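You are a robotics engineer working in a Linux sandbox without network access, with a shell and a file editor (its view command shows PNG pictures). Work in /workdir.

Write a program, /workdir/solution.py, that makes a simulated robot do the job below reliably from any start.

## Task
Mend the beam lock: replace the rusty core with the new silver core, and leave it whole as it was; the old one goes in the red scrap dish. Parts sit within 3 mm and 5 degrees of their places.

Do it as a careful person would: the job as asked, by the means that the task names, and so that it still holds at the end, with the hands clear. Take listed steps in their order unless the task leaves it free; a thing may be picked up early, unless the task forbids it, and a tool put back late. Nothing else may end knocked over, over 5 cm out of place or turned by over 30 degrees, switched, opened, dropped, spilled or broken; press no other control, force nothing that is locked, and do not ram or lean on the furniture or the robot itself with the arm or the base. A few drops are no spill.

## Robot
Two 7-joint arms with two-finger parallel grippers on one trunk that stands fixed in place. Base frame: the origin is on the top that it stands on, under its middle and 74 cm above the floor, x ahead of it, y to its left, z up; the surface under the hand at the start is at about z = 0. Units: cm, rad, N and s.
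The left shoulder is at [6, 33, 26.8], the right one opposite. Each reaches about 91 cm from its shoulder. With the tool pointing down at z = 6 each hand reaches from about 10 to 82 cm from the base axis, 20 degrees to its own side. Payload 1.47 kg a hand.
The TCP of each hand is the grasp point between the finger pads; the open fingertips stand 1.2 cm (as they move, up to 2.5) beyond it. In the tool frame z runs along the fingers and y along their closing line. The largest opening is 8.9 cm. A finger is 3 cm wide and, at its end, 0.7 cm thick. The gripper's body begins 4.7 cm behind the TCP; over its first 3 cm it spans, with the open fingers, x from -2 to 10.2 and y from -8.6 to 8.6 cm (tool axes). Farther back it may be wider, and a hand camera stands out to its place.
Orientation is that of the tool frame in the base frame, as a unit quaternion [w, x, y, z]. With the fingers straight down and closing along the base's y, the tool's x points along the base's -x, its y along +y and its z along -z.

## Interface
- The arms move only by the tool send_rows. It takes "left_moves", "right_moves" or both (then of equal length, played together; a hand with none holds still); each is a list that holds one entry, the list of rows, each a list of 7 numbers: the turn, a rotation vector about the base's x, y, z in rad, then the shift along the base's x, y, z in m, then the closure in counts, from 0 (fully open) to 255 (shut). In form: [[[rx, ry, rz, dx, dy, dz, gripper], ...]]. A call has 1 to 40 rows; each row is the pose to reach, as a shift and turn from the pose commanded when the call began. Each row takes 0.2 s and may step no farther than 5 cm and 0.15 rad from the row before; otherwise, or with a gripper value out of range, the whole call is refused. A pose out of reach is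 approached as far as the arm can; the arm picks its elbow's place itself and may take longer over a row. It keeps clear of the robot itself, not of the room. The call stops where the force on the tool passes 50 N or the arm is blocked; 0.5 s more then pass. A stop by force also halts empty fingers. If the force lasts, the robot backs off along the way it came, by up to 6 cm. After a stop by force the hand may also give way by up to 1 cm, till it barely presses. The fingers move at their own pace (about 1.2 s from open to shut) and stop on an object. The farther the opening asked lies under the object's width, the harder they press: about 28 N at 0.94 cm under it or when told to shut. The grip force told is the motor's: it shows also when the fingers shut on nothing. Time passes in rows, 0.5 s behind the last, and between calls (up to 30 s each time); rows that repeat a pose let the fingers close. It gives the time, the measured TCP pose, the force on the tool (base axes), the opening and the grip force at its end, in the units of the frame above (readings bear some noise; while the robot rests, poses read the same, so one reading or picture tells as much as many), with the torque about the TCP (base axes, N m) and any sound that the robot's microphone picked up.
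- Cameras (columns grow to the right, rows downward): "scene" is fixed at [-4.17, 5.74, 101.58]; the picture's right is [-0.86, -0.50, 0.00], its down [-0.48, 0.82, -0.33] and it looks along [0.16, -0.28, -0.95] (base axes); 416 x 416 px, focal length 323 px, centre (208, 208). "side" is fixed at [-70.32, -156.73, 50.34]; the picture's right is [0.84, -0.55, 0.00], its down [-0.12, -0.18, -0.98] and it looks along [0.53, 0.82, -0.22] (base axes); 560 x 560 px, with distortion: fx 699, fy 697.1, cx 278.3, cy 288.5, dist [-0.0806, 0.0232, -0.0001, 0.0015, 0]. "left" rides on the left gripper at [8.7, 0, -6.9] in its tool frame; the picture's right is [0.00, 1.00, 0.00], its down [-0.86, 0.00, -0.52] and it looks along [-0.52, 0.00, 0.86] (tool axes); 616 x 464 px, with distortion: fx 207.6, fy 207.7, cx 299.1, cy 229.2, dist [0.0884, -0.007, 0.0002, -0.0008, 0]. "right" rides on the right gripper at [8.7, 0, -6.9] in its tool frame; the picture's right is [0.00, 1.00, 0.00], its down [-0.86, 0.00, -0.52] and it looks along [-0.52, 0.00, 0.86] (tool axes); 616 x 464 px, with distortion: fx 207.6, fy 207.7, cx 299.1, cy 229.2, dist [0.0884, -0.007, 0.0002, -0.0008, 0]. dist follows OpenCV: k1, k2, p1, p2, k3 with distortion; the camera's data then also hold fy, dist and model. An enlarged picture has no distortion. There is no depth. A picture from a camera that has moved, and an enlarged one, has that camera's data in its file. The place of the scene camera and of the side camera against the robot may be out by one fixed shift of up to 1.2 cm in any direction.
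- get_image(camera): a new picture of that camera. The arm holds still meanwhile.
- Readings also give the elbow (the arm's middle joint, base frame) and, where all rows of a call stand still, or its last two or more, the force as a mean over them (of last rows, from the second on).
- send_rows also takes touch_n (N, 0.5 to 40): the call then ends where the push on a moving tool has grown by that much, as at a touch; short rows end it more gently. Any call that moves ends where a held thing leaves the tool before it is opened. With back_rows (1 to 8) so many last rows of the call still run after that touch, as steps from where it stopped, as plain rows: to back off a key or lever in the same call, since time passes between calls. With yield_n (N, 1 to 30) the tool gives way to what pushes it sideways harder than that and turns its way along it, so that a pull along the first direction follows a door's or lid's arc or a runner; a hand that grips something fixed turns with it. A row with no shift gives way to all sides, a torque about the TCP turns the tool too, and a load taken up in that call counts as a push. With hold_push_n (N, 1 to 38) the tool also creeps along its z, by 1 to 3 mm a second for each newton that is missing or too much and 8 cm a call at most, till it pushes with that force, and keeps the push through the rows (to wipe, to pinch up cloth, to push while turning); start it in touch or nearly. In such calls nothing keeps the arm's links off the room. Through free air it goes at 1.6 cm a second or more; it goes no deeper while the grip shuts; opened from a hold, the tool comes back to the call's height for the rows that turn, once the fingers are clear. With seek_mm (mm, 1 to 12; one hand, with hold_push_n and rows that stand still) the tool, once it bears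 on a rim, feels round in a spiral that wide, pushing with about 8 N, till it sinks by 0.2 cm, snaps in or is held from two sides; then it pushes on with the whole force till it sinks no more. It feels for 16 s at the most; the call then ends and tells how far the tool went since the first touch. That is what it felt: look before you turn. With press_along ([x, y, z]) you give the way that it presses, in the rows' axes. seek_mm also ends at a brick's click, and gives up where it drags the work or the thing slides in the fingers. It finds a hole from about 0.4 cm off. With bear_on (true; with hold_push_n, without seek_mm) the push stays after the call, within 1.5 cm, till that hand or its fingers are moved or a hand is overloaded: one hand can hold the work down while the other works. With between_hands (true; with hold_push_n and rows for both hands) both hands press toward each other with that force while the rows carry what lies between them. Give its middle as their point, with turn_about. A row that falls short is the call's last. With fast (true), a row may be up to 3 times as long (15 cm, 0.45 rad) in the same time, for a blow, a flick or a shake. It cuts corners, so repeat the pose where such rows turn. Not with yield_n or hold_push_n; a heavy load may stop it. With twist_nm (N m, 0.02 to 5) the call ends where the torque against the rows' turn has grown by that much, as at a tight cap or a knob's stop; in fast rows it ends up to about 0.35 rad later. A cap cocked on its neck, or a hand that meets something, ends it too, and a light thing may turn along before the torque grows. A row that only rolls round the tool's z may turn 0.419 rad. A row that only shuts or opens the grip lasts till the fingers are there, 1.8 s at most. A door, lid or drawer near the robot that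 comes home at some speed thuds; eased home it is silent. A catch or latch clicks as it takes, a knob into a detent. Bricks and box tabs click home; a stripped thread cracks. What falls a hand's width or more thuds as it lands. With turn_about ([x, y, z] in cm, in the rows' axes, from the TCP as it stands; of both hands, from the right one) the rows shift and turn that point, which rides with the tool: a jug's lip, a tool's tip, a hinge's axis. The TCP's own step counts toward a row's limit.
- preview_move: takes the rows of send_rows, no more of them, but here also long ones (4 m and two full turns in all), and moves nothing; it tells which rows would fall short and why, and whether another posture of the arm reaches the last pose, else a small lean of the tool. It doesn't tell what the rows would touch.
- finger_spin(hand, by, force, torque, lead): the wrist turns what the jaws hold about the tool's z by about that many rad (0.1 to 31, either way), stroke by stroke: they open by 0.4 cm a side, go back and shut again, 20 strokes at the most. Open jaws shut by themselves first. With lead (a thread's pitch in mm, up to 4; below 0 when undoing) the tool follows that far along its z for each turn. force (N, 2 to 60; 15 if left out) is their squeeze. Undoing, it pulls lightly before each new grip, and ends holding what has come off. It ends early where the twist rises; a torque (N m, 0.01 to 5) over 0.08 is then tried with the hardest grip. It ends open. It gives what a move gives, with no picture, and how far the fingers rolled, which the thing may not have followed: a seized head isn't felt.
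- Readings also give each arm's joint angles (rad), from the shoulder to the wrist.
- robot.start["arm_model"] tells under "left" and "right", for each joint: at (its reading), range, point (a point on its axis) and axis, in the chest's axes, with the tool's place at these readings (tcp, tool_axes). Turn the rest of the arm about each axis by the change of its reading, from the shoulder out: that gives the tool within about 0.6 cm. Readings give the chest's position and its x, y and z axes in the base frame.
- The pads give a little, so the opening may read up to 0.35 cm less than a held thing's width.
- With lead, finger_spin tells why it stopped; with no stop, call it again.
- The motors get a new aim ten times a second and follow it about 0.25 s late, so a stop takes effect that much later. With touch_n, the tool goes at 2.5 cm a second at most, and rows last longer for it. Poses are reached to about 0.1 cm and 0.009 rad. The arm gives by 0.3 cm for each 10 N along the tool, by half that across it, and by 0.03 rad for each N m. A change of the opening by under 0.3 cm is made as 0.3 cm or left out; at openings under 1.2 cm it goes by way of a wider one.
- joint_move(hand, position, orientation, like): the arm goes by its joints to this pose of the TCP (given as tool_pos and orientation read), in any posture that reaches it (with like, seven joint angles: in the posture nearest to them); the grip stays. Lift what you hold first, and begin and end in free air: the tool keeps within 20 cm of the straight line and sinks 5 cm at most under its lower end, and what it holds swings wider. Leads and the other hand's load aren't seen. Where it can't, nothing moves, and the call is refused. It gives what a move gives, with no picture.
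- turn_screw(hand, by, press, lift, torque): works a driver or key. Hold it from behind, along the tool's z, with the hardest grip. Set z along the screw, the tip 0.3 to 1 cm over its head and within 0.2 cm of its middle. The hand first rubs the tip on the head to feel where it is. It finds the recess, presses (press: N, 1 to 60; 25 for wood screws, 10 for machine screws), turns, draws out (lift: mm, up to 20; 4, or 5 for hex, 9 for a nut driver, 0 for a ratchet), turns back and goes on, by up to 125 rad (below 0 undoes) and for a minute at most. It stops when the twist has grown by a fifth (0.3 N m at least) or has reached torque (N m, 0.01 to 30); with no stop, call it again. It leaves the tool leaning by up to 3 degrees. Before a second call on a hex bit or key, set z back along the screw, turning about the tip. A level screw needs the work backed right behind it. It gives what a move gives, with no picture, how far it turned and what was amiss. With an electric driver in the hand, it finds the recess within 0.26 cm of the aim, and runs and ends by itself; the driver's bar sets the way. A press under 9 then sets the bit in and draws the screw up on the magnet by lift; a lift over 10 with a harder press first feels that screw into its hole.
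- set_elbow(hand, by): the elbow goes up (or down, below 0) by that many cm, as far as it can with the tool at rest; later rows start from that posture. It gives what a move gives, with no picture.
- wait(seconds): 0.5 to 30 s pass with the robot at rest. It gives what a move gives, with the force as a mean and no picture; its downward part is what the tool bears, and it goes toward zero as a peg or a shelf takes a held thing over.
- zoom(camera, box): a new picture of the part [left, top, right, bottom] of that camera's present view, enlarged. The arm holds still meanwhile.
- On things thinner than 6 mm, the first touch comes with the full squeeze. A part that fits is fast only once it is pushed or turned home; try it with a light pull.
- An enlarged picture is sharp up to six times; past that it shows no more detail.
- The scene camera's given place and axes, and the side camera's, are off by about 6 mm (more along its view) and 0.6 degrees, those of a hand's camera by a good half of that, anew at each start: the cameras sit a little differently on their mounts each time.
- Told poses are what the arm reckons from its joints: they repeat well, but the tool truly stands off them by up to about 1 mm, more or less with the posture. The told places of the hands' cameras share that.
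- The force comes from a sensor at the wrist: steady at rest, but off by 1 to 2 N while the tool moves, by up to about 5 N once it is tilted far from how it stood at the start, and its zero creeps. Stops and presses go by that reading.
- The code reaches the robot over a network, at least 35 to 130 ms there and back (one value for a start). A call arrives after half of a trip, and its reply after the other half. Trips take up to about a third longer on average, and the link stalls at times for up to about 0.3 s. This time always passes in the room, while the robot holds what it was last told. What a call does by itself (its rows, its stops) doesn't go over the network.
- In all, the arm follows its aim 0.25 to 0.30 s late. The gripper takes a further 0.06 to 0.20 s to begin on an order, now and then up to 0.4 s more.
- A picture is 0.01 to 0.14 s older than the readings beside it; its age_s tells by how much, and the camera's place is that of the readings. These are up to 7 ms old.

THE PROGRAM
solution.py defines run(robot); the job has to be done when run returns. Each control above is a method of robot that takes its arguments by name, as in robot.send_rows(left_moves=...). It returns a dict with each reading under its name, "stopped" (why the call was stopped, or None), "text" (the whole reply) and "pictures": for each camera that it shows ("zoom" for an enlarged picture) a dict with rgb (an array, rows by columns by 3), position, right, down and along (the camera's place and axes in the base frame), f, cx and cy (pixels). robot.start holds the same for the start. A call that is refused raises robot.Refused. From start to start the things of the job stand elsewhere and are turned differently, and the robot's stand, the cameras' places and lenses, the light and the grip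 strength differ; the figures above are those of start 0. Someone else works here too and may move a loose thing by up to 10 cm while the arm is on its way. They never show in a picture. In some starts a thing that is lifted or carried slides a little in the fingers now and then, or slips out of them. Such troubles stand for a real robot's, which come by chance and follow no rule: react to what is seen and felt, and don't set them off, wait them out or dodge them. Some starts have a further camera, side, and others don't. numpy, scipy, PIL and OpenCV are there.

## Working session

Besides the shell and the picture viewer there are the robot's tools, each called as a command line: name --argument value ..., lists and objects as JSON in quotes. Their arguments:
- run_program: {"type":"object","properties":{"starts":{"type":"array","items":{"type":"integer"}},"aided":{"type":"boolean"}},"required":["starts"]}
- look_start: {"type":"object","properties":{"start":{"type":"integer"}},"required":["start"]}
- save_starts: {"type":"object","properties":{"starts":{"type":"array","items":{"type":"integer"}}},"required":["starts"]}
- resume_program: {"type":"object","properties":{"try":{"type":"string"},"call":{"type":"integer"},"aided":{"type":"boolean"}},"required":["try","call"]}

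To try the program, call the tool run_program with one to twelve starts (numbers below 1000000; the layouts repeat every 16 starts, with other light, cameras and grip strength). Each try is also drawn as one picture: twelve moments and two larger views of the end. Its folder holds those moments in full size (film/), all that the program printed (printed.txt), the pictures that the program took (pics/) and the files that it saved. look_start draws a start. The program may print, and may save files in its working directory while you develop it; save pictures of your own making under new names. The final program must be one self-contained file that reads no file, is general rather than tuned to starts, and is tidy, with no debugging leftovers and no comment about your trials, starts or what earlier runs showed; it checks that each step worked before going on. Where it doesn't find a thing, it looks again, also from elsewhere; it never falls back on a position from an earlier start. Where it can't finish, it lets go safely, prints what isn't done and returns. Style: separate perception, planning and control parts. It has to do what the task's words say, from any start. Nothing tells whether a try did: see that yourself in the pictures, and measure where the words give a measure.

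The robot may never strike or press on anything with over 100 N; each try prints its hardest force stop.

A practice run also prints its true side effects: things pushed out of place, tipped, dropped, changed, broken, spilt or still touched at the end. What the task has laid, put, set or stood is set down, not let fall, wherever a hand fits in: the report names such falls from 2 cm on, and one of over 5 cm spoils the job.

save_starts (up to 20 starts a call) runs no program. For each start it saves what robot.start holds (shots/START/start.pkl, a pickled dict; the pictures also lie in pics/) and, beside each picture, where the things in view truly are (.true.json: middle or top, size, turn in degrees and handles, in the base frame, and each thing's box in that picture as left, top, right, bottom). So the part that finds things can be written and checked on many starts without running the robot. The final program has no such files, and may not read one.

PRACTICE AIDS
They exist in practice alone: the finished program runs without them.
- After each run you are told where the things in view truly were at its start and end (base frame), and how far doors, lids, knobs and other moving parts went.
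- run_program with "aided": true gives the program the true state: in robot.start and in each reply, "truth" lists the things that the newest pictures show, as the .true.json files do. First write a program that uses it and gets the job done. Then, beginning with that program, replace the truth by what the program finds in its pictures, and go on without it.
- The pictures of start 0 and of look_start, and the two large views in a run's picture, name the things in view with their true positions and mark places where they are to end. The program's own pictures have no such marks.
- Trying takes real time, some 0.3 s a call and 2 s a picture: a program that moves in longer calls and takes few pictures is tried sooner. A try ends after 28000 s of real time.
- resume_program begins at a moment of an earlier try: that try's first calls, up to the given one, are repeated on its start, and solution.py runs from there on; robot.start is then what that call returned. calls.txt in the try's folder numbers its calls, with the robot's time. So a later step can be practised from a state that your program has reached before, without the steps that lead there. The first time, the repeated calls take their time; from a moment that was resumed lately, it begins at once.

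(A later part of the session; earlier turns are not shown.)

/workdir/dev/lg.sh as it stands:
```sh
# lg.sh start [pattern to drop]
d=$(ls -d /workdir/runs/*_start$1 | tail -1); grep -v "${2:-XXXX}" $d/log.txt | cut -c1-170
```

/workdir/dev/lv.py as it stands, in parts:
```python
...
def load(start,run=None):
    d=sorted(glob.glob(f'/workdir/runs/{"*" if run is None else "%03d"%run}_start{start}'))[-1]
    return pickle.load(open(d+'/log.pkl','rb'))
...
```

```bash
cd /workdir && cat src/e_job.py; cat dev/lv.py
```

```text
# =============================================================================
# The job
# =============================================================================

class Job:
    ATTEMPTS = 7
    SURVEY_HEIGHT = 37.0
    SURVEY_PLACES = [(25, -12), (25, 12), (25, -42), (25, 42), (30, -27), (30, 27), (30, 0)]

    # Where to try for a hole, around the place at which it was seen.
    POKES = np.vstack([np.zeros(3), circle(0.17, 0)[::4], circle(0.33, 0)[::2]])

    def __init__(self, robot):
        self.scene = Scene()
        self.room = Room(self.scene)
        self.planner = Planner(robot.start, self.room)
        self.eyes = Eyes(robot, self.scene)
        self.rig = Rig(robot, self.planner)
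        self.hands = self.rig.hands

    def steps(self):
        scene = self.scene
        return [("find the lock, the stand, the dish and the new core", self.survey),
                ("take the key out", lambda: self.park(scene.key)),
                ("take the ring pin out", lambda: self.park(scene.pin)),
                ("take the plate off", lambda: self.park(scene.plate)),
                ("put the rusty core in the scrap dish", self.scrap),
                ("fit the new core", lambda: self.fit(scene.new_core)),
                ("fit the plate", lambda: self.fit(scene.plate)),
                ("fit the ring pin", lambda: self.fit(scene.pin)),
                ("fit the key", lambda: self.fit(scene.key)),
                ("take the hands away", self.withdraw)]

    def attempt(self, step):
        """Does a step. After a mishap it begins anew, from where things then are."""
        for left in reversed(range(self.ATTEMPTS)):
            try:
                return step()
            except Failure as trouble:
                log('  TROUBLE', trouble)
                if not left:
                    raise

    # ---- looking

    def survey(self):
        scene = self.scene
        for hand in self.hands.values():
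            self.room.widen(hand.arm.balls(hand.joints, hand.opening)[0], 5)
            if hand.pose.pos[2] < self.SURVEY_HEIGHT:
                hand.slide((self.SURVEY_HEIGHT - hand.pose.pos[2]) * UP, 3)
        fixtures = [scene.lock, scene.leaflet, scene.stand, scene.dish]
        for k, (x, y) in enumerate(self.SURVEY_PLACES):
            missing = [thing for thing in fixtures if thing.pose is None]
            hand = self.hands["left" if y > 0 else "right"]
            if k < 2 or (missing and y + 15 < self.room.high[1]):
                hand.travel([Pose([x, y, self.SURVEY_HEIGHT], DOWN)])
                if k < 2:
                    self.calibrate(hand)
                for thing in missing:
                    if self.eyes.discover(hand, thing, np.array([x, y, 0]), 28) and thing is scene.lock:
                        self.room.widen(thing.pose.pos, 60)
        for thing in fixtures:
            if thing.pose is None:
                raise Failure(f"the {thing.name} isn't seen")
        self.find(scene.new_core, scene.stand.pose.pos)

    def calibrate(self, hand):
        """Shows a camera its own fingers, against another background if the first won't do."""
        level = hand.aim
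        for lean in (0, 0.35):
            hand.move(level.turned(Y, lean))
            sights = []
            for opening in (7.5, 4.5, 1.5):
                hand.set_opening(opening)
                sights += self.eyes.finger_sights(hand)
            hand.set_opening(7.5)
            hand.move(level)
            if self.eyes.calibrate(hand.side, sights):
                return
        raise Failure(f"the {hand.side} camera doesn't make out its fingers")

    def find(self, thing, near, sides=SIDES):
        """Looks for a thing around a point, then all over the table."""
        middle = self.scene.lock.pose.pos[1]
        elsewhere = sorted((np.array([24, middle + aside, 0]) for aside in (0, -24, 24, -46, 46)),
                           key=lambda point: np.linalg.norm(point - near))
        for point, height, radius in [(near, 26, 12), (near, 35, 17)] + [(point, 35, 17) for point in elsewhere]:
            side, tool = self.planner.lookout(point, height, sides)
            hand = self.hands[side]
            if not hand.part:
                hand.set_opening(7.5)
            hand.travel([tool])
            if self.eyes.discover(hand, thing, point * [1, 1, 0], radius):
                return
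        raise Failure(f"the {thing.name} isn't seen")

    def recover(self, part):
        """Finds a part that has gone missing: in a socket near where it last was, or lying about."""
        for socket in (part.home, part.berth):
            if socket and np.linalg.norm((socket.base.pose(socket.seats[0].pos) - part.trace)[:2]) < 2:
                side, tool = self.planner.lookout(part.trace, 19)
                hand = self.hands[side]
                hand.set_opening(7.5)
                hand.travel([tool])
                self.check(hand, socket.base)
                if self.eyes.measure_seat(hand, part, socket, socket.seats[0]):
                    return
        self.find(part, part.trace)

    def check(self, hand, thing, at=None):
        """Measures a thing from near. If it isn't there, finds it and has the step begin anew."""
        if not self.eyes.locate(hand, thing, at):
            if isinstance(thing, Part):
                thing.lose()
            else:
                self.find(thing, thing.pose.pos, [hand.side] if hand.part else SIDES)
            raise Failure(f"the {thing.name} is not where it was")

    # ---- the steps

    def park(self, part):
        """Takes a part off the lock and puts it in its hole in the stand, or on the table."""
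        if part.pose is None:
            self.recover(part)
        if part.base is self.scene.stand or (part.base is None and part.pose.pos[2] < 2):
            return
        socket = part.berth
        hand = self.fetch(part, [socket.base.pose @ seat for seat in socket.seats] if socket else [], False)
        if socket and part.local.rot[2, 2] < -0.8:
            self.insert(hand, socket)
        else:
            self.lay_aside(hand)

    def scrap(self):
        part, dish = self.scene.old_core, self.scene.dish
        places = [Pose([x, y, 0.4], spin(UP, yaw)) for x, y in ((0, 0), (-2, -1), (2, -1), (-2, 1), (2, 1))
                  for yaw in np.arange(4) * np.pi / 2]
        hand = self.fetch(part, [dish.pose @ place for place in places[::3]], False)
        tools = [Pose(place.pos + 5 * UP, place.rot @ DOWN) for place in places]
        tool = max(tools, key=lambda tool: self.planner.merit(hand.side, approach(dish.pose @ tool), 3)
                   - 0.1 * np.linalg.norm(tool.pos[:2]))
        hand.travel(approach(dish.pose @ tool, 8))
        self.check(hand, dish)
        self.set_down(hand, dish.pose @ tool, 0.4)
        if np.any(np.abs(dish.pose.local(part.pose(part.spot))[:2]) > [6.3, 4.8]):
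            raise Failure(f"the {part.name} lies beside the dish")

    def fit(self, part):
        socket = part.home
        hand = self.fetch(part, [socket.base.pose @ seat for seat in socket.seats], True)
        self.insert(hand, socket)

    def withdraw(self):
        for hand in self.hands.values():
            hand.rest()

    # ---- taking

    def fetch(self, part, targets, by_its_head):
        """Gets a part into a hand. Gives that hand."""
        if part.pose is None:
            self.recover(part)
        if part.base not in self.hands.values():
            if part.upright:
                self.take(part, targets)
            else:
                self.pick_up(part, by_its_head)
        if by_its_head and part.local.rot[2, 2] > -0.8:
            self.hand_over(part)
        return part.base

    def take(self, part, targets):
        """Takes an upright part from above, and draws it straight up."""
        opening, base = part.width + 1.5, part.base
        side, grip = self.planner.best_grip(part, opening, targets)
        hand = self.hands[side]
        hand.set_opening(opening)
        hand.travel(approach(plumb(part.pose @ grip, part.pose(part.length * UP))))
        if base is self.scene.stand:
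            self.check(hand, base, part.local(2 * UP))
            self.confirm(hand, part, part.berth)
        else:
            self.check(hand, base or part)
        self.close_on(hand, part, plumb(part.pose @ grip, part.pose(0.8 * part.length * UP)), part.width)
        self.rig.sounds = ""
        zero = hand.force
        hand.slide(1.2 * UP, 0.15)
        log('  pulled', part.name, hand.side, hand.force - zero, self.rig.sounds)
        hand.slide((HOVER - 1.2) * UP)

    def pick_up(self, part, to_hand_over):
        """Takes a lying part. Where its head can't stay free for the other hand, lays it elsewhere first."""
        for _ in range(3):
            side, tool, width, head_free = self.planner.best_side_grip(part, SIDES, to_hand_over)
            hand = self.hands[side]
            hand.set_opening(width + SPARE_OPENING)
            hand.travel(approach(tool))
            grip = part.pose.inverse() @ tool
            self.check(hand, part)
            tool = part.pose @ grip
            log('  pick', side, grip.pos, width, head_free)
            self.close_on(hand, part, plumb(tool, tool.pos), width, 0.14 if head_free else 0.35)
            hand.slide(HOVER * UP)
            if head_free or not to_hand_over:
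                return
            self.lay_aside(hand)
        raise Failure(f"the {part.name} can't be taken by its stem")

    def close_on(self, hand, part, tool, width, slack=0.14):
        opening = hand.opening
        hand.settle(tool.shifted(3 * UP))
        if not (hand.move(tool, 0.4, touch_n=6) and hand.grasp(part, width * (1 - slack) - 0.06,
                                                               width * (1 + slack) + 0.06)):
            log('   closing', hand.pose.pos - tool.pos)
            hand.set_opening(opening)
            hand.move(tool.shifted(HOVER * UP))
            raise Failure(f"the fingers missed the {part.name}")

    def hand_over(self, part):
        """The hand that holds a part by its stem holds it out, and the other takes it by its head."""
        giver = part.base
        taker, opening = giver.other, part.width + 1.3
        giver.travel([self.planner.offer(giver.side, part.local)])
        taker.set_opening(opening)
        tool = self.planner.head_grip(part, giver.pose)
        taker.travel([tool @ Pose([0, 0, -5]), tool], beside_other=True)
        if not self.eyes.measure_offer(taker, part):
            raise Failure(f"the {part.name} isn't seen in the {giver.side} hand")
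        tool = self.planner.head_grip(part, giver.pose, tool)
        taker.settle(tool @ Pose([0, 0, -2.5]))
        if not (taker.move(tool, 0.3, touch_n=6) and taker.grasp(part, part.width - 0.15, part.width + 0.15)):
            taker.set_opening(opening)
            taker.move(tool @ Pose([0, 0, -5]))
            raise Failure(f"the {taker.side} hand missed the {part.name}")
        log('  both', giver.force, taker.force)
        giver.release(giver.width + 1.5)
        giver.move(giver.aim @ Pose([0, 0, -7]))
        taker.move(taker.aim @ Pose([0, 0, -2]))

    # ---- putting

    def lay_aside(self, hand):
        """Sets the held part down on a bare spot of the table."""
        part = hand.part
        tool = self.planner.bare_spot(hand.side, hand.pose.pos, part.size, hand.opening + 1.5)
        hand.travel(approach(tool, 9))
        patch = Pose(tool.pos * [1, 1, 0], tool.rot)
        if not self.eyes.is_bare(hand, patch, [0.8 * part.size, 3.2]):
            self.room.fixed.append(box(patch.pos, [2, 2, 2]))
            raise Failure("the spot on the table is taken")
        self.set_down(hand, tool, 0)

    def set_down(self, hand, tool, ground):
        """Lowers the held part at a pose of the tool until it touches the ground, lets go and sees where it lies."""
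        part = hand.part
        lowest = min((tool @ part.local)(part.shape.points)[:, 2].min(), tool.pos[2] - fingertip(hand.opening))
        tool = tool.shifted((ground - lowest) * UP)
        if hand.move(tool.shifted(1.8 * UP), 0.5, touch_n=5):
            hand.move(tool.shifted(-1.0 * UP), 0.1, touch_n=4)
        log('  set down', part.name, hand.pose.pos - tool.pos)
        if hand.pose.pos[2] > tool.pos[2] + 1.6:
            hand.move(tool.shifted(HOVER * UP))
            raise Failure(f"something is in the way of the {part.name}")
        hand.move(hand.pose.shifted(0.03 * UP))
        hand.release(hand.width + 1.2)
        hand.slide((HOVER + 3) * UP)
        hand.set_opening(7.5)
        part.lose()
        if not self.eyes.discover(hand, part, part.trace * [1, 1, 0], 5):
            raise Failure(f"the {part.name} isn't seen where it was set down")

    def insert(self, hand, socket):
        """Puts the held part into a socket, and sees that it sits there."""
        part, base = hand.part, socket.base
        seat = max(socket.seats, key=lambda seat: self.planner.merit(
            hand.side, approach(base.pose @ seat @ part.local.inverse()), hand.opening))
        hand.travel(approach(base.pose @ seat @ part.local.inverse(), socket.depth + 4.5))
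        self.check(hand, base, seat(socket.depth * UP))
        self.eyes.measure_hold(hand)
        zero, self.rig.sounds = hand.force, ""
        tool = self.enter(hand, base.pose @ seat, socket.depth)
        if not socket.lean:
            if part.round:
                self.find_keyway(hand, tool)
            hand.press(18, zero, tool.pos[2] - 0.7)
        hand.release(part.width + 1.3)
        part.put(seat, base)
        hand.aim = hand.pose
        hand.slide(3.4 * UP)
        if not socket.lean and "snap" not in self.rig.sounds:
            self.press_home(hand, part)
        hand.move(plumb(hand.aim, hand.aim.pos).shifted(3 * UP))
        hand.set_opening(part.width + 2)
        self.check(hand, base, seat(socket.depth * UP))
        self.confirm(hand, part, socket)
        if not socket.lean:
            distance, angle = seat.gap(part.local)
            log('  seated', distance, angle, self.rig.sounds)
            if "snap" not in self.rig.sounds or distance > 0.25 or angle > 0.12:
                raise Failure(f"the {part.name} hasn't snapped home")
            part.put(seat, base)

    def confirm(self, hand, part, socket):
        seat = min(socket.seats, key=lambda seat: seat.gap(part.local)[1])
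        if not self.eyes.measure_seat(hand, part, socket, seat):
            part.lose()
            raise Failure(f"the {part.name} isn't in the {socket.base.name}")

    def enter(self, hand, seat, depth):
        """Lowers the held part into a hole, trying around it if it meets the rim. Gives the tool's pose at the seat."""
        part = hand.part
        for k, poke in enumerate([np.zeros(3), *self.POKES]):
            tool = seat.shifted(poke) @ part.local.inverse()
            hand.settle(tool.shifted((depth + (0.5 if k else 1.0)) * UP), 0.05)
            touched = hand.feel_down(tool.pos[2] - 0.8)
            short = hand.pose.pos[2] - tool.pos[2]
            log('  insert', part.name, poke, short, self.rig.sounds)
            if touched and short < depth / 2:
                return tool
            hand.slide((depth + 0.8 - min(short, depth)) * UP, 0.3)
            if not touched:
                break
            if k == 0:      # it stood on the rim, which tells how far it sticks out of the fingers
                part.local = part.local.shifted((short - depth) * UP)
                hand.slide(3 * UP)
                self.eyes.measure_hold(hand, sure_of_height=True)
        hand.slide(4 * UP)
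        raise Failure(f"the {part.name} doesn't find its hole")

    def find_keyway(self, hand, tool):
        """If the core's lugs stand on the housing, tries it at other turns until they sink in."""
        first = hand.pose
        if "snap" in self.rig.sounds or first.pos[2] - tool.pos[2] < 0.15:
            return
        for angle in (0.085, -0.085, 0.17, -0.17, 0.255, -0.255):
            hand.slide(0.4 * UP, 0.2)
            hand.move(first.shifted(0.5 * UP).turned(UP, angle))
            hand.feel_down(first.pos[2] - 0.6)
            log('   twist', angle, hand.pose.pos[2] - first.pos[2])
            if hand.pose.pos[2] < first.pos[2] - 0.12:
                return
            if hand.pose.pos[2] > first.pos[2] + 0.12:
                break
        hand.slide(0.4 * UP, 0.2)
        hand.move(first.shifted(0.5 * UP))
        hand.feel_down(first.pos[2] - 0.6)

    def press_home(self, hand, part):
        """Presses on top of a part with the fingertips; on the plate, to either side of the core."""
        opening = 1.9 if part is self.scene.plate else 0
        top = part.pose((part.length + fingertip(opening)) * UP)
        top = plumb(Pose(top, hand.aim.rot), top)
        hand.set_opening(opening)
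        hand.settle(top.shifted(1.5 * UP))
        zero = hand.force
        if hand.feel_down(top.pos[2] - 0.6):
            hand.press(38, zero, top.pos[2] - 0.6)
        hand.move(top.shifted(3 * UP))


def run(robot):
    job = Job(robot)
    for name, step in job.steps():
        log(name)
        job.attempt(step)
import sys,time,pickle,glob; sys.path.insert(0,'/workdir/dev')
for f in('a_head','b1_shapes','b2_models','b3_scene','c_plan'): exec(open(f'/workdir/src/{f}.py').read())
np.set_printoptions(precision=2,suppress=True,linewidth=170)
def log(*a): pass
def note(*a): pass
NAMES={'beam lock':'carrier beam','stand':'core stand','scrap dish':'red scrap dish','leaflet':'beam lock leaflet','key':'blue key','ring pin':'ring pin','plate':'retaining plate','rusty core':'rusty core','new core':'new silver core'}
def load(start,run=None):
    d=sorted(glob.glob(f'/workdir/runs/{"*" if run is None else "%03d"%run}_start{start}'))[-1]
    return pickle.load(open(d+'/log.pkl','rb'))
class H:
    def __init__(s,side,pose,opening,joints): s.side,s.pose,s.opening,s.joints,s.part=side,Pose(*pose),opening,joints,None
def state(r):
    """scene and hand as they were"""
    sc=Scene(); hands={k:H(k,*v) for k,v in r['hands'].items()}
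    for h in hands.values(): h.other=hands[other_side(h.side)]
    by={t.name:t for t in sc.things}; by.update(hands)
    for t in sc.things:
        if t.name in r['scene']:
            p,b=r['scene'][t.name]; t.put(Pose(*p),by.get(b))
            if b in hands: hands[b].part=t
    return sc,hands[r['side']],by
def picture(r): return {'rgb':cv2.imdecode(r['png'],1),'f':r['f'],'cx':r['centre'][0],'cy':r['centre'][1]}
class Replay(Eyes):
    """Eyes that see only logged pictures (crops of them for closer views)."""
    def __init__(s,L,i):
        s.r=L[i]; s.scene,s.hand,s.by=state(s.r); s.cam=Pose(*s.r['camera']); s.mounts={s.hand.side:s.hand.pose.inverse()@s.cam}
        s.pool=[r for r in L if r['side']==s.r['side'] and Pose(*r['camera']).gap(s.cam)[0]<0.03 and Pose(*r['camera']).gap(s.cam)[1]<0.003]; s.seen=[]
    def picture(s,hand,point,radius):
        seen=s.cam.local(point); want=min(308*seen[2]/radius,1246); best=None
        for r in s.pool:
            px=seen[:2]/seen[2]*r['f']+r['centre']; m=min(px.min(),*([616,464]-px))/r['f']*seen[2]
            k=(min(m/radius,0.4),-abs(np.log(r['f']/want)))
            if best is None or k>best[0]: best=(k,r,px)
        _,r,px=best; p=picture(r); z=want/r['f']
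        if z>1.25:
            o=np.clip(px*z-[308,232],0,np.array([616,464])*(z-1))
            p=dict(rgb=cv2.warpAffine(p['rgb'],np.array([[z,0,-o[0]],[0,z,-o[1]]]),(616,464),flags=cv2.INTER_CUBIC),f=want,cx=p['cx']*z-o[0],cy=p['cy']*z-o[1])
        return p,hand.pose
def view(r):
    e=Replay([r],0); e.picture=lambda *a:(picture(r),e.hand.pose)
    return e.view(e.hand,r['point'],r['radius'],[e.by[n] for n in r['subjects']])
def lev(r,name,z=0):
    t=r['truth'][NAMES[name]]; return Pose.level(*t['centre'][:2],z,np.radians(t['yaw']))
def draw(v,shape,im=None,col=(255,0,0),n=3000):
    im=v.rgb.copy() if im is None else im
    for x in v.project(v.edges(shape,n,2)[0]): im[int(round(x[1])),int(round(x[0]))]=col
    return im
def shape_of(n):
    sc=Scene(); t=next(t for t in sc.things if t.name==n['name'])
    return sum((p.shape.at(p.seat) for p in sc.things if p.name in n['fitted']),t.shape)
def crop(v,point,half,im=None):
    im=v.rgb if im is None else im; c=v.project(point); z=232/(half*v.scale(point))
    return cv2.warpAffine(im,np.array([[z,0,308-z*c[0]],[0,z,232-z*c[1]]]),(616,464),flags=cv2.INTER_CUBIC)
def sheet(items,cols=3,w=616,out='/workdir/dev/m.png'):
    ims=[]
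    for t,im in items:
        im=cv2.resize(im,(w,int(w*464/616)),interpolation=cv2.INTER_AREA if w<im.shape[1] else cv2.INTER_CUBIC).copy(); cv2.putText(im,t,(4,14),0,0.5,(255,255,0),1); ims.append(im)
    while len(ims)%cols: ims.append(np.zeros_like(ims[0]))
    cv2.imwrite(out,np.vstack([np.hstack(ims[i:i+cols]) for i in range(0,len(ims),cols)])[...,::-1])
def pic(L,i,over=True):
    r=L[i]; v=view(r); ns=[n for n in r['notes'] if n['pose'] is not None]
    if not(ns and over): return str(i),v.rgb
    n=max(ns,key=lambda n:n['support'])
    return f"{i} {n['tag']} {n['name']} {n['support']:.2f}",draw(v,shape_of(n).at(Pose(*n['pose'])))
if __name__=='__main__':
    items=[]
    for a in sys.argv[1:]:
        if a.endswith(':'): s=a[:-1]; L=load(s)
        else: t,im=pic(L,int(a.rstrip('n')),not a.endswith('n')); items.append((s+':'+t,im))
    sheet(items,min(3,len(items)) if len(items)!=4 else 2,616 if len(items)<5 else 520)
```

```bash
cd /workdir && sh dev/lg.sh 2 'discover\|refused' | head -120; ls runs/021_start2
```

```text
find the lock, the stand, the dish and the new core
  calibrated right 0.87 [ 0.26  0.11 -0.15]
  calibrated left 0.86 [ 0.14  0.21 -0.26]
take the key out
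   [12] locate l beam lock 0.67 err [ 0.03 -0.01] yaw -0.4 tilt 0.0/0
  pulled key left [ 0.   0.2 -1.2] 
   no way [-0.01  0.66  1.59  2.29  2.35 -1.03  0.64]
   no way [ 2.43  0.76 -1.63  2.31 -2.26 -1.1  -1.16]
   [13] locate l stand 0.86 err [-0.04  0.04] yaw -0.4 tilt 0.0/0
   [14] hold l key 0.73 err [-0.02  0.09 -0.06] yaw 0.6 tilt 2.1/1
   touch [ 0.3 -0.3  0.5] 0.82
   press [-0.6  2.   6.5] 0.82 
  insert key [0. 0. 0.] 0.02 
   [15] locate l stand 0.86 err [-0.04  0.05] yaw -0.4 tilt 0.0/0
   [16] seat l key 0.56 err [-0.03  0.1  -0.05] yaw -1.4 tilt 5.1/6
take the ring pin out
   [17] locate l beam lock 0.72 err [ 0.03 -0.04] yaw -0.4 tilt 0.0/0
  pulled ring pin left [ 0.4 -1.  -3.1] 
   no way [-0.09  0.62  1.49  2.24  2.38 -1.    0.44]
   [18] locate l stand 0.83 err [-0.06  0.04] yaw -0.4 tilt 0.0/0
   [19] hold l ring pin 0.82 err [-0.   -0.24 -0.21] yaw -0.4 tilt 7.1/0
   touch [ 0.1 -0.3  0.2] 2.01
   press [-0.7  1.3  5.4] 2.0 
  insert ring pin [0. 0. 0.] 1.21 
   [20] hold l ring pin 0.7 err [ 0.04 -0.22  0.04] yaw -0.7 tilt 3.7/7
   touch [0.2 0.6 0.9] 2.2
   press [0.  1.  5.3] 2.19 
  insert ring pin [0. 0. 0.] 1.4 
   touch [0.3 0.3 0.7] 2.19
   press [-0.4  1.7  6.2] 2.19 
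  insert ring pin [0.17 0.   0.  ] 1.39 
   touch [0.  0.1 0.4] 2.17
   press [-0.4  1.3  7.3] 2.17 
  insert ring pin [0.09 0.15 0.  ] 1.37 
   touch [-0.9  0.4  1. ] 2.18
   press [-1.4  1.8  5.5] 2.18 
  insert ring pin [-0.08  0.15  0.  ] 1.38 
   touch [0.4 0.2 1. ] 2.17
   press [-0.2  1.4  6.4] 2.17 
  insert ring pin [-0.17  0.    0.  ] 1.37 
   touch [-0.2  0.5  0.7] 2.17
   press [-0.4  0.1  5.7] 2.17 
  insert ring pin [-0.09 -0.15  0.  ] 1.37 
   touch [-0.6  0.4  0.9] 2.18
   press [-1.2  1.7  5.8] 2.18 
  insert ring pin [ 0.09 -0.15  0.  ] 1.38 
   touch [ 0.4 -0.1  0.3] 2.19
   press [0.1 1.6 5.4] 2.18 
  insert ring pin [0.33 0.   0.  ] 1.37 
   touch [-0.2  0.   0.9] 2.18
   press [0.1 0.3 6.3] 2.18 
  insert ring pin [0.29 0.16 0.  ] 1.38 
   touch [-0.1  0.6  0.4] 2.16
   press [-0.9  1.9  5.5] 2.16 
  insert ring pin [0.17 0.29 0.  ] 1.36 
   touch [0.5 0.9 0.5] 0.78
   press [-0.6  2.2  5.9] 0.77 
  insert ring pin [0.   0.33 0.  ] -0.02 
   [21] locate l stand 0.81 err [-0.04  0.08] yaw -0.2 tilt 0.0/0
   [22] seat l ring pin 0.47 err [ 0.22 -0.55 -0.05] yaw -1.3 tilt 11.0/11
take the plate off
   [23] locate l beam lock 0.77 err [ 0.   -0.04] yaw -0.4 tilt 0.0/0
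  pulled plate left [ 0.3 -1.  -1.5] pop
   no way [ 0.11  0.46  0.87  1.96  2.7  -0.92  1.2 ]
   no way [ 1.51  0.5  -0.96  1.97 -2.64 -0.94  0.29]
   jm stopped (left hand): the held thing left the tool; the commanded pose is now the measured one [ 0.24  0.18 -0.12 -0.11  0.06  0.11  0.37]
  TROUBLE the plate left the fingers
put the rusty core in the scrap dish
   [26] locate r beam lock 0.71 err [0.04 0.03] yaw -0.5 tilt 0.0/0
  pulled rusty core right [ 0.  -0.4 -0.3] pop
   [27] locate r scrap dish 0.93 err [ 0.1  -0.04] yaw -0.4 tilt 0.0/0
  set down rusty core [ 0.01 -0.04 -0.04]
fit the new core
   [31] locate r new core 0.65 err [ 0.12 -0.05  0.18] yaw 1.7 tilt 80.5/81
  pick right [0.01 2.02 0.35] 1.2 True
   [32] offer l new core 0.6 err [ 0.04 -0.02  0.05] yaw -8.4 tilt 39.7/42
  both [-0.4  0.1  0.5] [0.2 0.2 0.2]
   [33] locate l beam lock 0.75 err [-0.04  0.04] yaw -0.3 tilt 0.0/0
   [34] hold l new core 0.66 err [0.16 0.09 0.16] yaw -0.9 tilt 2.7/2
   touch [0.4 0.1 0.3] 1.78
   press [0.2 0.4 5.5] 1.14 
  insert new core [0. 0. 0.] 0.37 
   touch [ 0.4 -2.7  0.1] 0.72
   press [0.1 1.5 5.6] 0.71 
   twist 0.09 0.11
   touch [ 0.4 -0.8  0.6] 0.72
   press [0.  1.8 5.7] 0.7 
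   twist -0.09 0.1
   touch [-0.6  0.2  0.6] 0.77
   press [-1.4  3.1  6.7] 0.77 
   twist 0.17 0.17
   touch [ 0.4 -0.4 -0.5] 0.58
   press [-0.4  1.2  5.5] 0.54 
   press [-0.5  3.6  9.8] 0.92 snap
   [35] locate l beam lock 0.7 err [-0.06  0.04] yaw -0.4 tilt 0.0/0
   [36] seat l new core 0.71 err [0.04 0.06 0.14] yaw -1.2 tilt 1.0/0
  seated 0.22 0.02 snap
fit the plate
  TROUBLE no hand reaches the plate
  TROUBLE no hand reaches the plate
  TROUBLE no hand reaches the plate
  TROUBLE no hand reaches the plate
  TROUBLE no hand reaches the plate
  TROUBLE no hand reaches the plate
  TROUBLE no hand reaches the plate
calls.txt
film
film.png
log.pkl
log.txt
pics
printed.txt
solution.py
```

```bash
cd /workdir && grep refused runs/021_start2/log.txt | cut -c1-330 | head -20
```

```text
   refused it found no way there; nothing moved [ 0.57  0.46  0.73  2.03  1.4  -0.1   1.8 ] [-0.1   0.51  1.45  2.23  1.97 -0.7   1.33]
   refused it found no way there; nothing moved [ 0.57  0.46  0.73  2.03  1.4  -0.1   1.8 ] [ 0.22  0.54  1.38  2.14  2.1  -0.91  0.97]
   refused it found no way there; nothing moved [ 0.57  0.46  0.73  2.03  1.4  -0.1   1.8 ] [ 0.13  0.54  1.41  2.2   2.01 -0.88  1.09]
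   refused it found no way there; nothing moved [ 0.57  0.46  0.73  2.03  1.4  -0.1   1.8 ] [-0.1   0.55  1.5   2.25  2.17 -0.93  0.85]
   refused it found no way there; nothing moved [ 0.57  0.46  0.73  2.03  1.4  -0.1   1.8 ] [ 0.83  0.41  0.49  2.08  0.94 -0.41  1.42]
   refused it found no way there; nothing moved [ 1.37  0.55 -0.34  1.97 -0.48 -0.38  0.19] [ 1.79  0.51 -1.03  2.15 -1.4  -0.69 -0.62]
   refused it found no way there; nothing moved [ 1.37  0.55 -0.34  1.97 -0.48 -0.38  0.19] [ 1.76  0.63 -0.98  2.12 -1.31 -0.63 -0.53]
   refused it found no way there; nothing moved [ 1.37  0.55 -0.34  1.97 -0.48 -0.38  0.19] [ 1.75  0.57 -0.88  2.02 -1.15 -0.67 -0.31]
   refused it found no way there; nothing moved [0.92 0.46 0.41 1.85 1.16 0.24 1.75] [ 0.46  0.49  0.93  1.99  1.76 -0.3   1.15]
   refused it found no way there; nothing moved [0.92 0.46 0.41 1.85 1.16 0.24 1.75] [ 0.47  0.51  0.9   1.98  1.73 -0.34  1.15]
   refused it found no way there; nothing moved [0.92 0.46 0.41 1.85 1.16 0.24 1.75] [ 0.43  0.5   0.89  2.01  1.72 -0.3   1.16]
   refused it found no way there; nothing moved [0.92 0.46 0.41 1.85 1.16 0.24 1.75] [ 0.48  0.53  0.9   1.97  1.7  -0.35  1.13]
   refused it found no way there; nothing moved [0.95 0.12 0.2  2.02 0.72 0.28 1.22] [ 0.52 -0.15  0.45  2.31  1.46 -0.46  1.1 ]
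   refused it found no way there; nothing moved [0.95 0.12 0.2  2.02 0.72 0.28 1.22] [ 0.78  0.11  0.41  2.09  1.3  -0.19  1.33]
   refused it found no way there; nothing moved [0.95 0.12 0.2  2.02 0.72 0.28 1.22] [ 0.57  0.    0.35  2.15  1.27 -0.36  1.33]
   refused it found no way there; nothing moved [0.95 0.12 0.2  2.02 0.72 0.28 1.22] [ 0.6   0.07  0.45  2.    1.36 -0.14  1.22]
   refused it found no way there; nothing moved [ 1.21  0.26 -0.22  2.06 -0.32 -0.14  0.88] [ 1.29  0.34 -0.45  2.02 -1.14 -0.4   0.73]
   refused it found no way there; nothing moved [ 1.21  0.26 -0.22  2.06 -0.32 -0.14  0.88] [ 1.31  0.34 -0.47  2.03 -1.09 -0.4   0.68]
   refused it found no way there; nothing moved [ 1.21  0.26 -0.22  2.06 -0.32 -0.14  0.88] [ 1.31  0.34 -0.47  2.03 -1.09 -0.4   0.68]
   refused it found no way there; nothing moved [ 1.21  0.26 -0.22  2.06 -0.32 -0.14  0.88] [ 1.31  0.34 -0.47  2.03 -1.09 -0.4   0.68]
```

View /workdir/runs/021_start2/film.png

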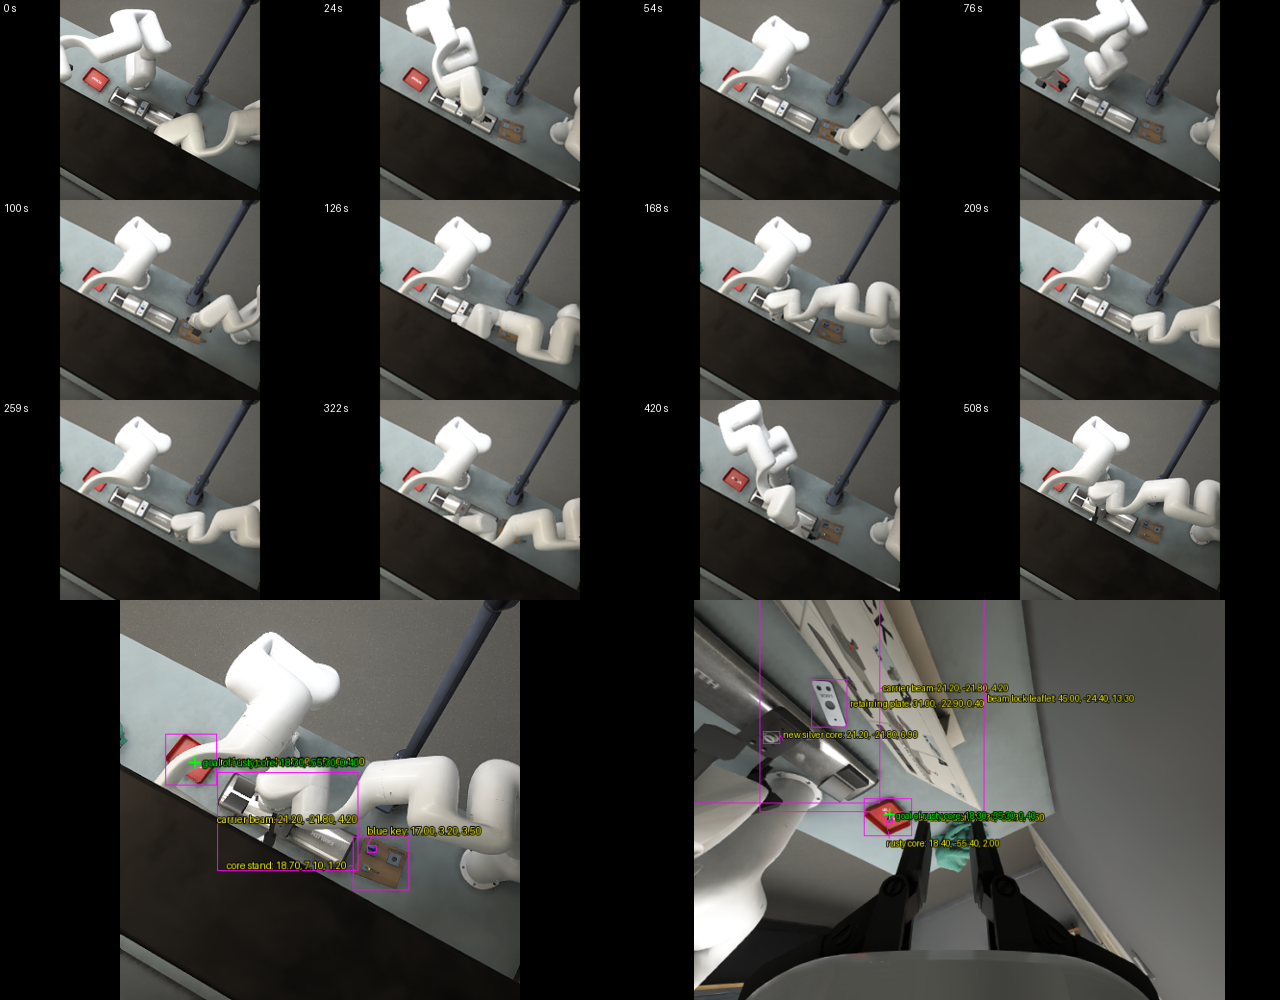

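```bash
cd /workdir && python dev/lv.py 2: 14 16 19 20 22 34 && cat runs/021_start2/printed.txt | head -20; sed -n 1,30p runs/021_start2/calls.txt | cut -c1-200
```

```text
  TROUBLE the plate left the fingers
  TROUBLE no hand reaches the plate
  TROUBLE no hand reaches the plate
  TROUBLE no hand reaches the plate
  TROUBLE no hand reaches the plate
  TROUBLE no hand reaches the plate
  TROUBLE no hand reaches the plate
  TROUBLE no hand reaches the plate
 cpu 45
Traceback (most recent call last):
  File "solution.py", line 1768, in run
    try: _run(Spy(robot))
         ~~~~^^^^^^^^^^^^
  File "solution.py", line 1729, in run
    job.attempt(step)
    ~~~~~~~~~~~^^^^^^
1 0.8 s send_rows
2 2.4 s joint_move
3 4.0 s joint_move
4 5.3 s joint_move
5 6.9 s joint_move
6 9.4 s joint_move
7 11.9 s joint_move
8 14.5 s joint_move
9 14.5 s preview_move
10 15.5 s send_rows
11 16.2 s send_rows
12 17.8 s send_rows
13 17.9 s zoom
14 17.9 s zoom
15 19.9 s send_rows
16 20.0 s zoom
17 20.0 s zoom
18 21.6 s send_rows
19 21.7 s zoom
20 23.6 s send_rows
21 24.4 s send_rows
22 24.7 s zoom
23 29.3 s zoom
24 30.8 s zoom
25 31.4 s zoom
26 31.6 s zoom
27 32.0 s zoom
28 32.6 s zoom
29 34.2 s joint_move
30 35.6 s joint_move
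```

View /workdir/dev/m.png

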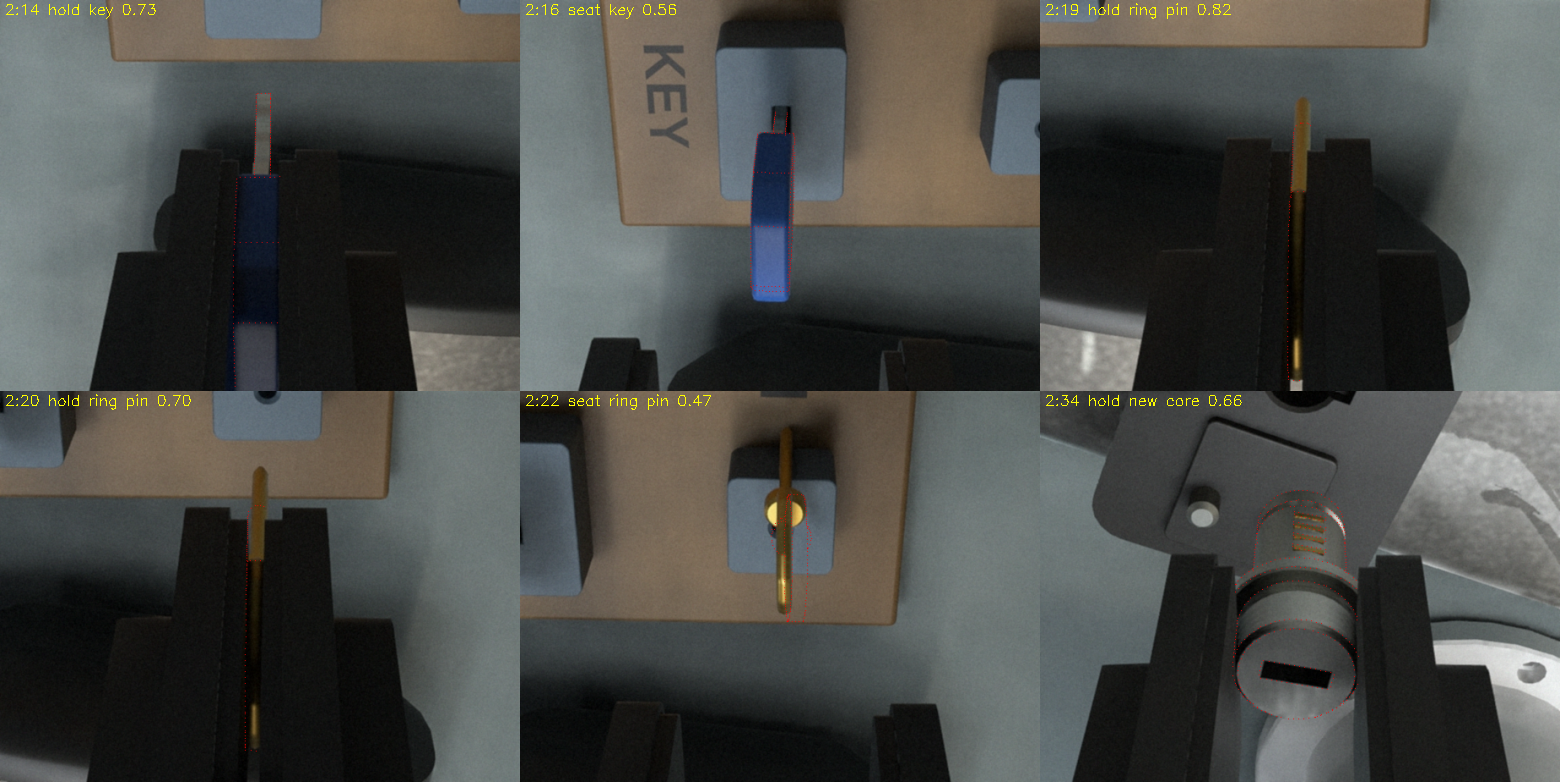

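```bash
cd /workdir && cat dev/reach.py dev/tune.py dev/col.py; ls shots | tr '\n' ' '; python - <<'E'
import pickle
s=pickle.load(open('shots/2/start.pkl','rb'))
print(s['arm_model']['left']['range'])
E
```

```text
import json,glob,pickle,time
exec(open('/workdir/src/a_head.py').read()+open('/workdir/src/c_plan.py').read())
np.set_printoptions(precision=2,suppress=True,linewidth=170)
def things(i):
    T={}
    for f in glob.glob(f'/workdir/shots/{i}/pics/*.true.json'):
        for t in json.load(open(f))['things']: T[t['name']]=t
    return T
def lev(t,z=0): return Pose.level(*t['centre'][:2],z,np.radians(t['yaw']))
def setup(i):
    T=things(i); s=pickle.load(open(f'/workdir/shots/{i}/start.pkl','rb')); room=Room()
    lock=lev(T['carrier beam']); room.put('beam',lock,[0,0,2.5],[19.8,5.5,2.5]); room.put('housing',lock,[0,0,5.7],[3.2,4.8,5.7]); room.put('foot',lock,[14,0,4.2],[5,5,4.2])
    lf=lev(T['beam lock leaflet']); room.put('board',lf@Pose([0,-9.65,0],spin(X,-0.47)),[0,3,15],[21,3,15])
    room.widen(lock.pos,60)
    return T,s,room,Planner(s,room)
def down(p,yaw,z): return Pose([p[0],p[1],z],spin(UP,yaw)@DOWN)
if __name__=='__main__':
  for i in range(16):
    t0=time.time(); T,s,room,P=setup(i); lock=lev(T['carrier beam']); out=f'{i:2d}'
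    st=lev(T['core stand']) if 'core stand' in T else Pose.level(20,28,0,-1.5); c=T['new silver core']
    L=[('key',lock.pos,lock.yaw,11.7,2),('pin',lock([0,2.8,0]),lock.yaw,11.4,2),('plate',lock.pos,lock.yaw+np.pi/2,10.3,5),('sK',st([3.4,-2,0]),st.yaw,6.4,2),('sP',st([3.4,3,0]),st.yaw,6,2),('new',c['centre'],np.radians(c['yaw']),2.8,3)]
    for n,p,yaw,z,w in L:
        out+=f' |{n}'
        for side in SIDES: out+=' '+side[0]+''.join('%2s'%('.' if m<0 else min(9,int(m*10))) for m in [P.merit(side,[down(p,yaw+a,z+6),down(p,yaw+a,z)],w) for a in(0,np.pi)])
    if 'red scrap dish' in T:
        p=T['red scrap dish']['centre']; out+=' |dish'
        for side in SIDES: out+=' '+side[0]+''.join('%2s'%('.' if m<0 else min(9,int(m*10))) for m in [P.merit(side,[down(p,a*np.pi/2,12),down(p,a*np.pi/2,5.5)],3) for a in range(4)])
    print(out,round(time.time()-t0))
from lv import *
import re
def source(name):
    return re.search(r'^'+name+r' = (.*?)\n\n',open('/workdir/src/b2_models.py').read(),re.S|re.M).group(1)
def support(v,shape,sig):
    p,a=v.edges(shape,1500)
    if len(p)<8: return 0
    miss,clear=v.nearest_edges(v.project(p),a,sig*1.5); return (clear*np.exp(-.5*(miss/sig)**2)).mean()
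def _old(v,shape,sig):
    p,t=v.edges(shape,1500)
    if len(p)<8: return 0
    miss,clear=v.nearest_edges(v.project(p),v.across(p,t),sig*1.5); return (clear*np.exp(-.5*(miss/sig)**2)).mean()
def tune(name,cases,deltas,sig=1.5,least=0.003):
    src=source(name); lits=[m for m in re.finditer(r'(?<![\w.])\d+\.\d+',src) if 'spacing' not in src[max(0,m.start()-9):m.start()]]
    sh=eval(src); base=np.mean([support(v,sh.at(p),sig) for v,p in cases]); print(name,'base',round(base,3))
    for m in lits:
        x=float(m.group()); sc=[]
        for d in deltas:
            try: sh=eval(src[:m.start()]+repr(round(x+d,3))+src[m.end():]); sc.append(np.mean([support(v,sh.at(p),sig) for v,p in cases]))
            except Exception: sc.append(0)
        k=np.argmax(sc)
        if sc[k]>base+least: print('  ',src[max(0,m.start()-22):m.start()].replace('\n',' ')+'['+m.group()+']'+src[m.end():m.end()+8].replace('\n',' '),'->',round(x+deltas[k],3),'+%.3f'%(sc[k]-base))
def lev(name,z=0):
    t=TRUTH[NAMES[name]]; return Pose.level(*t['centre'][:2],z,np.radians(t['yaw']))
def collect(s):
    sc=s.scene
    for hand in s.hands.values():
        s.room.widen(hand.arm.balls(hand.joints, hand.opening)[0], 5)
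        if hand.pose.pos[2] < s.SURVEY_HEIGHT: hand.slide((s.SURVEY_HEIGHT - hand.pose.pos[2]) * UP, 3)
    for x,y in [(25,-12),(25,12)]:
        hand=s.hands['left' if y>0 else 'right']
        hand.travel([Pose([x,y,s.SURVEY_HEIGHT],DOWN)]); s.calibrate(hand)
        s.eyes.view(hand,np.array([x,y,0]),48)
    s.rig.call('get_image',camera='scene')
    for t in (sc.lock,sc.stand,sc.dish): t.put(lev(t.name))
    sc.leaflet.put(lev('leaflet')@Pose([0,-9.65,0])); s.room.widen(sc.lock.pose.pos,60)
    side,tool=s.planner.lookout(sc.dish.pose.pos,26); hand=s.hands[side]; hand.travel([tool]); s.eyes.view(hand,sc.dish.pose.pos,14,[sc.dish])
    c=np.array(TRUTH['new silver core']['centre'])
    side,tool=s.planner.lookout(sc.stand.pose.pos,26); hand=s.hands[side]; hand.travel([tool])
    s.eyes.locate(hand,sc.stand)
    s.eyes.view(hand,sc.stand.pose.pos,16); s.eyes.view(hand,c,4.2)
    side,tool=s.planner.lookout(c,9,[side]); hand.travel([tool]); s.eyes.view(hand,c,3)
    s.eyes.view(hand,sc.stand.pose.pos,9)
Job.steps=lambda s:[('collect',lambda:collect(s))]
Job.ATTEMPTS=1
0 1 10 11 12 13 14 15 2 3 4 5 6 7 8 9 [[-3.05433, 3.05433], [-2.02458, 2.05949], [-3.05433, 3.05433], [-0.05236, 3.15905], [-3.05433, 3.05433], [-1.65806, 3.10669], [-3.05433, 3.05433]]
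```

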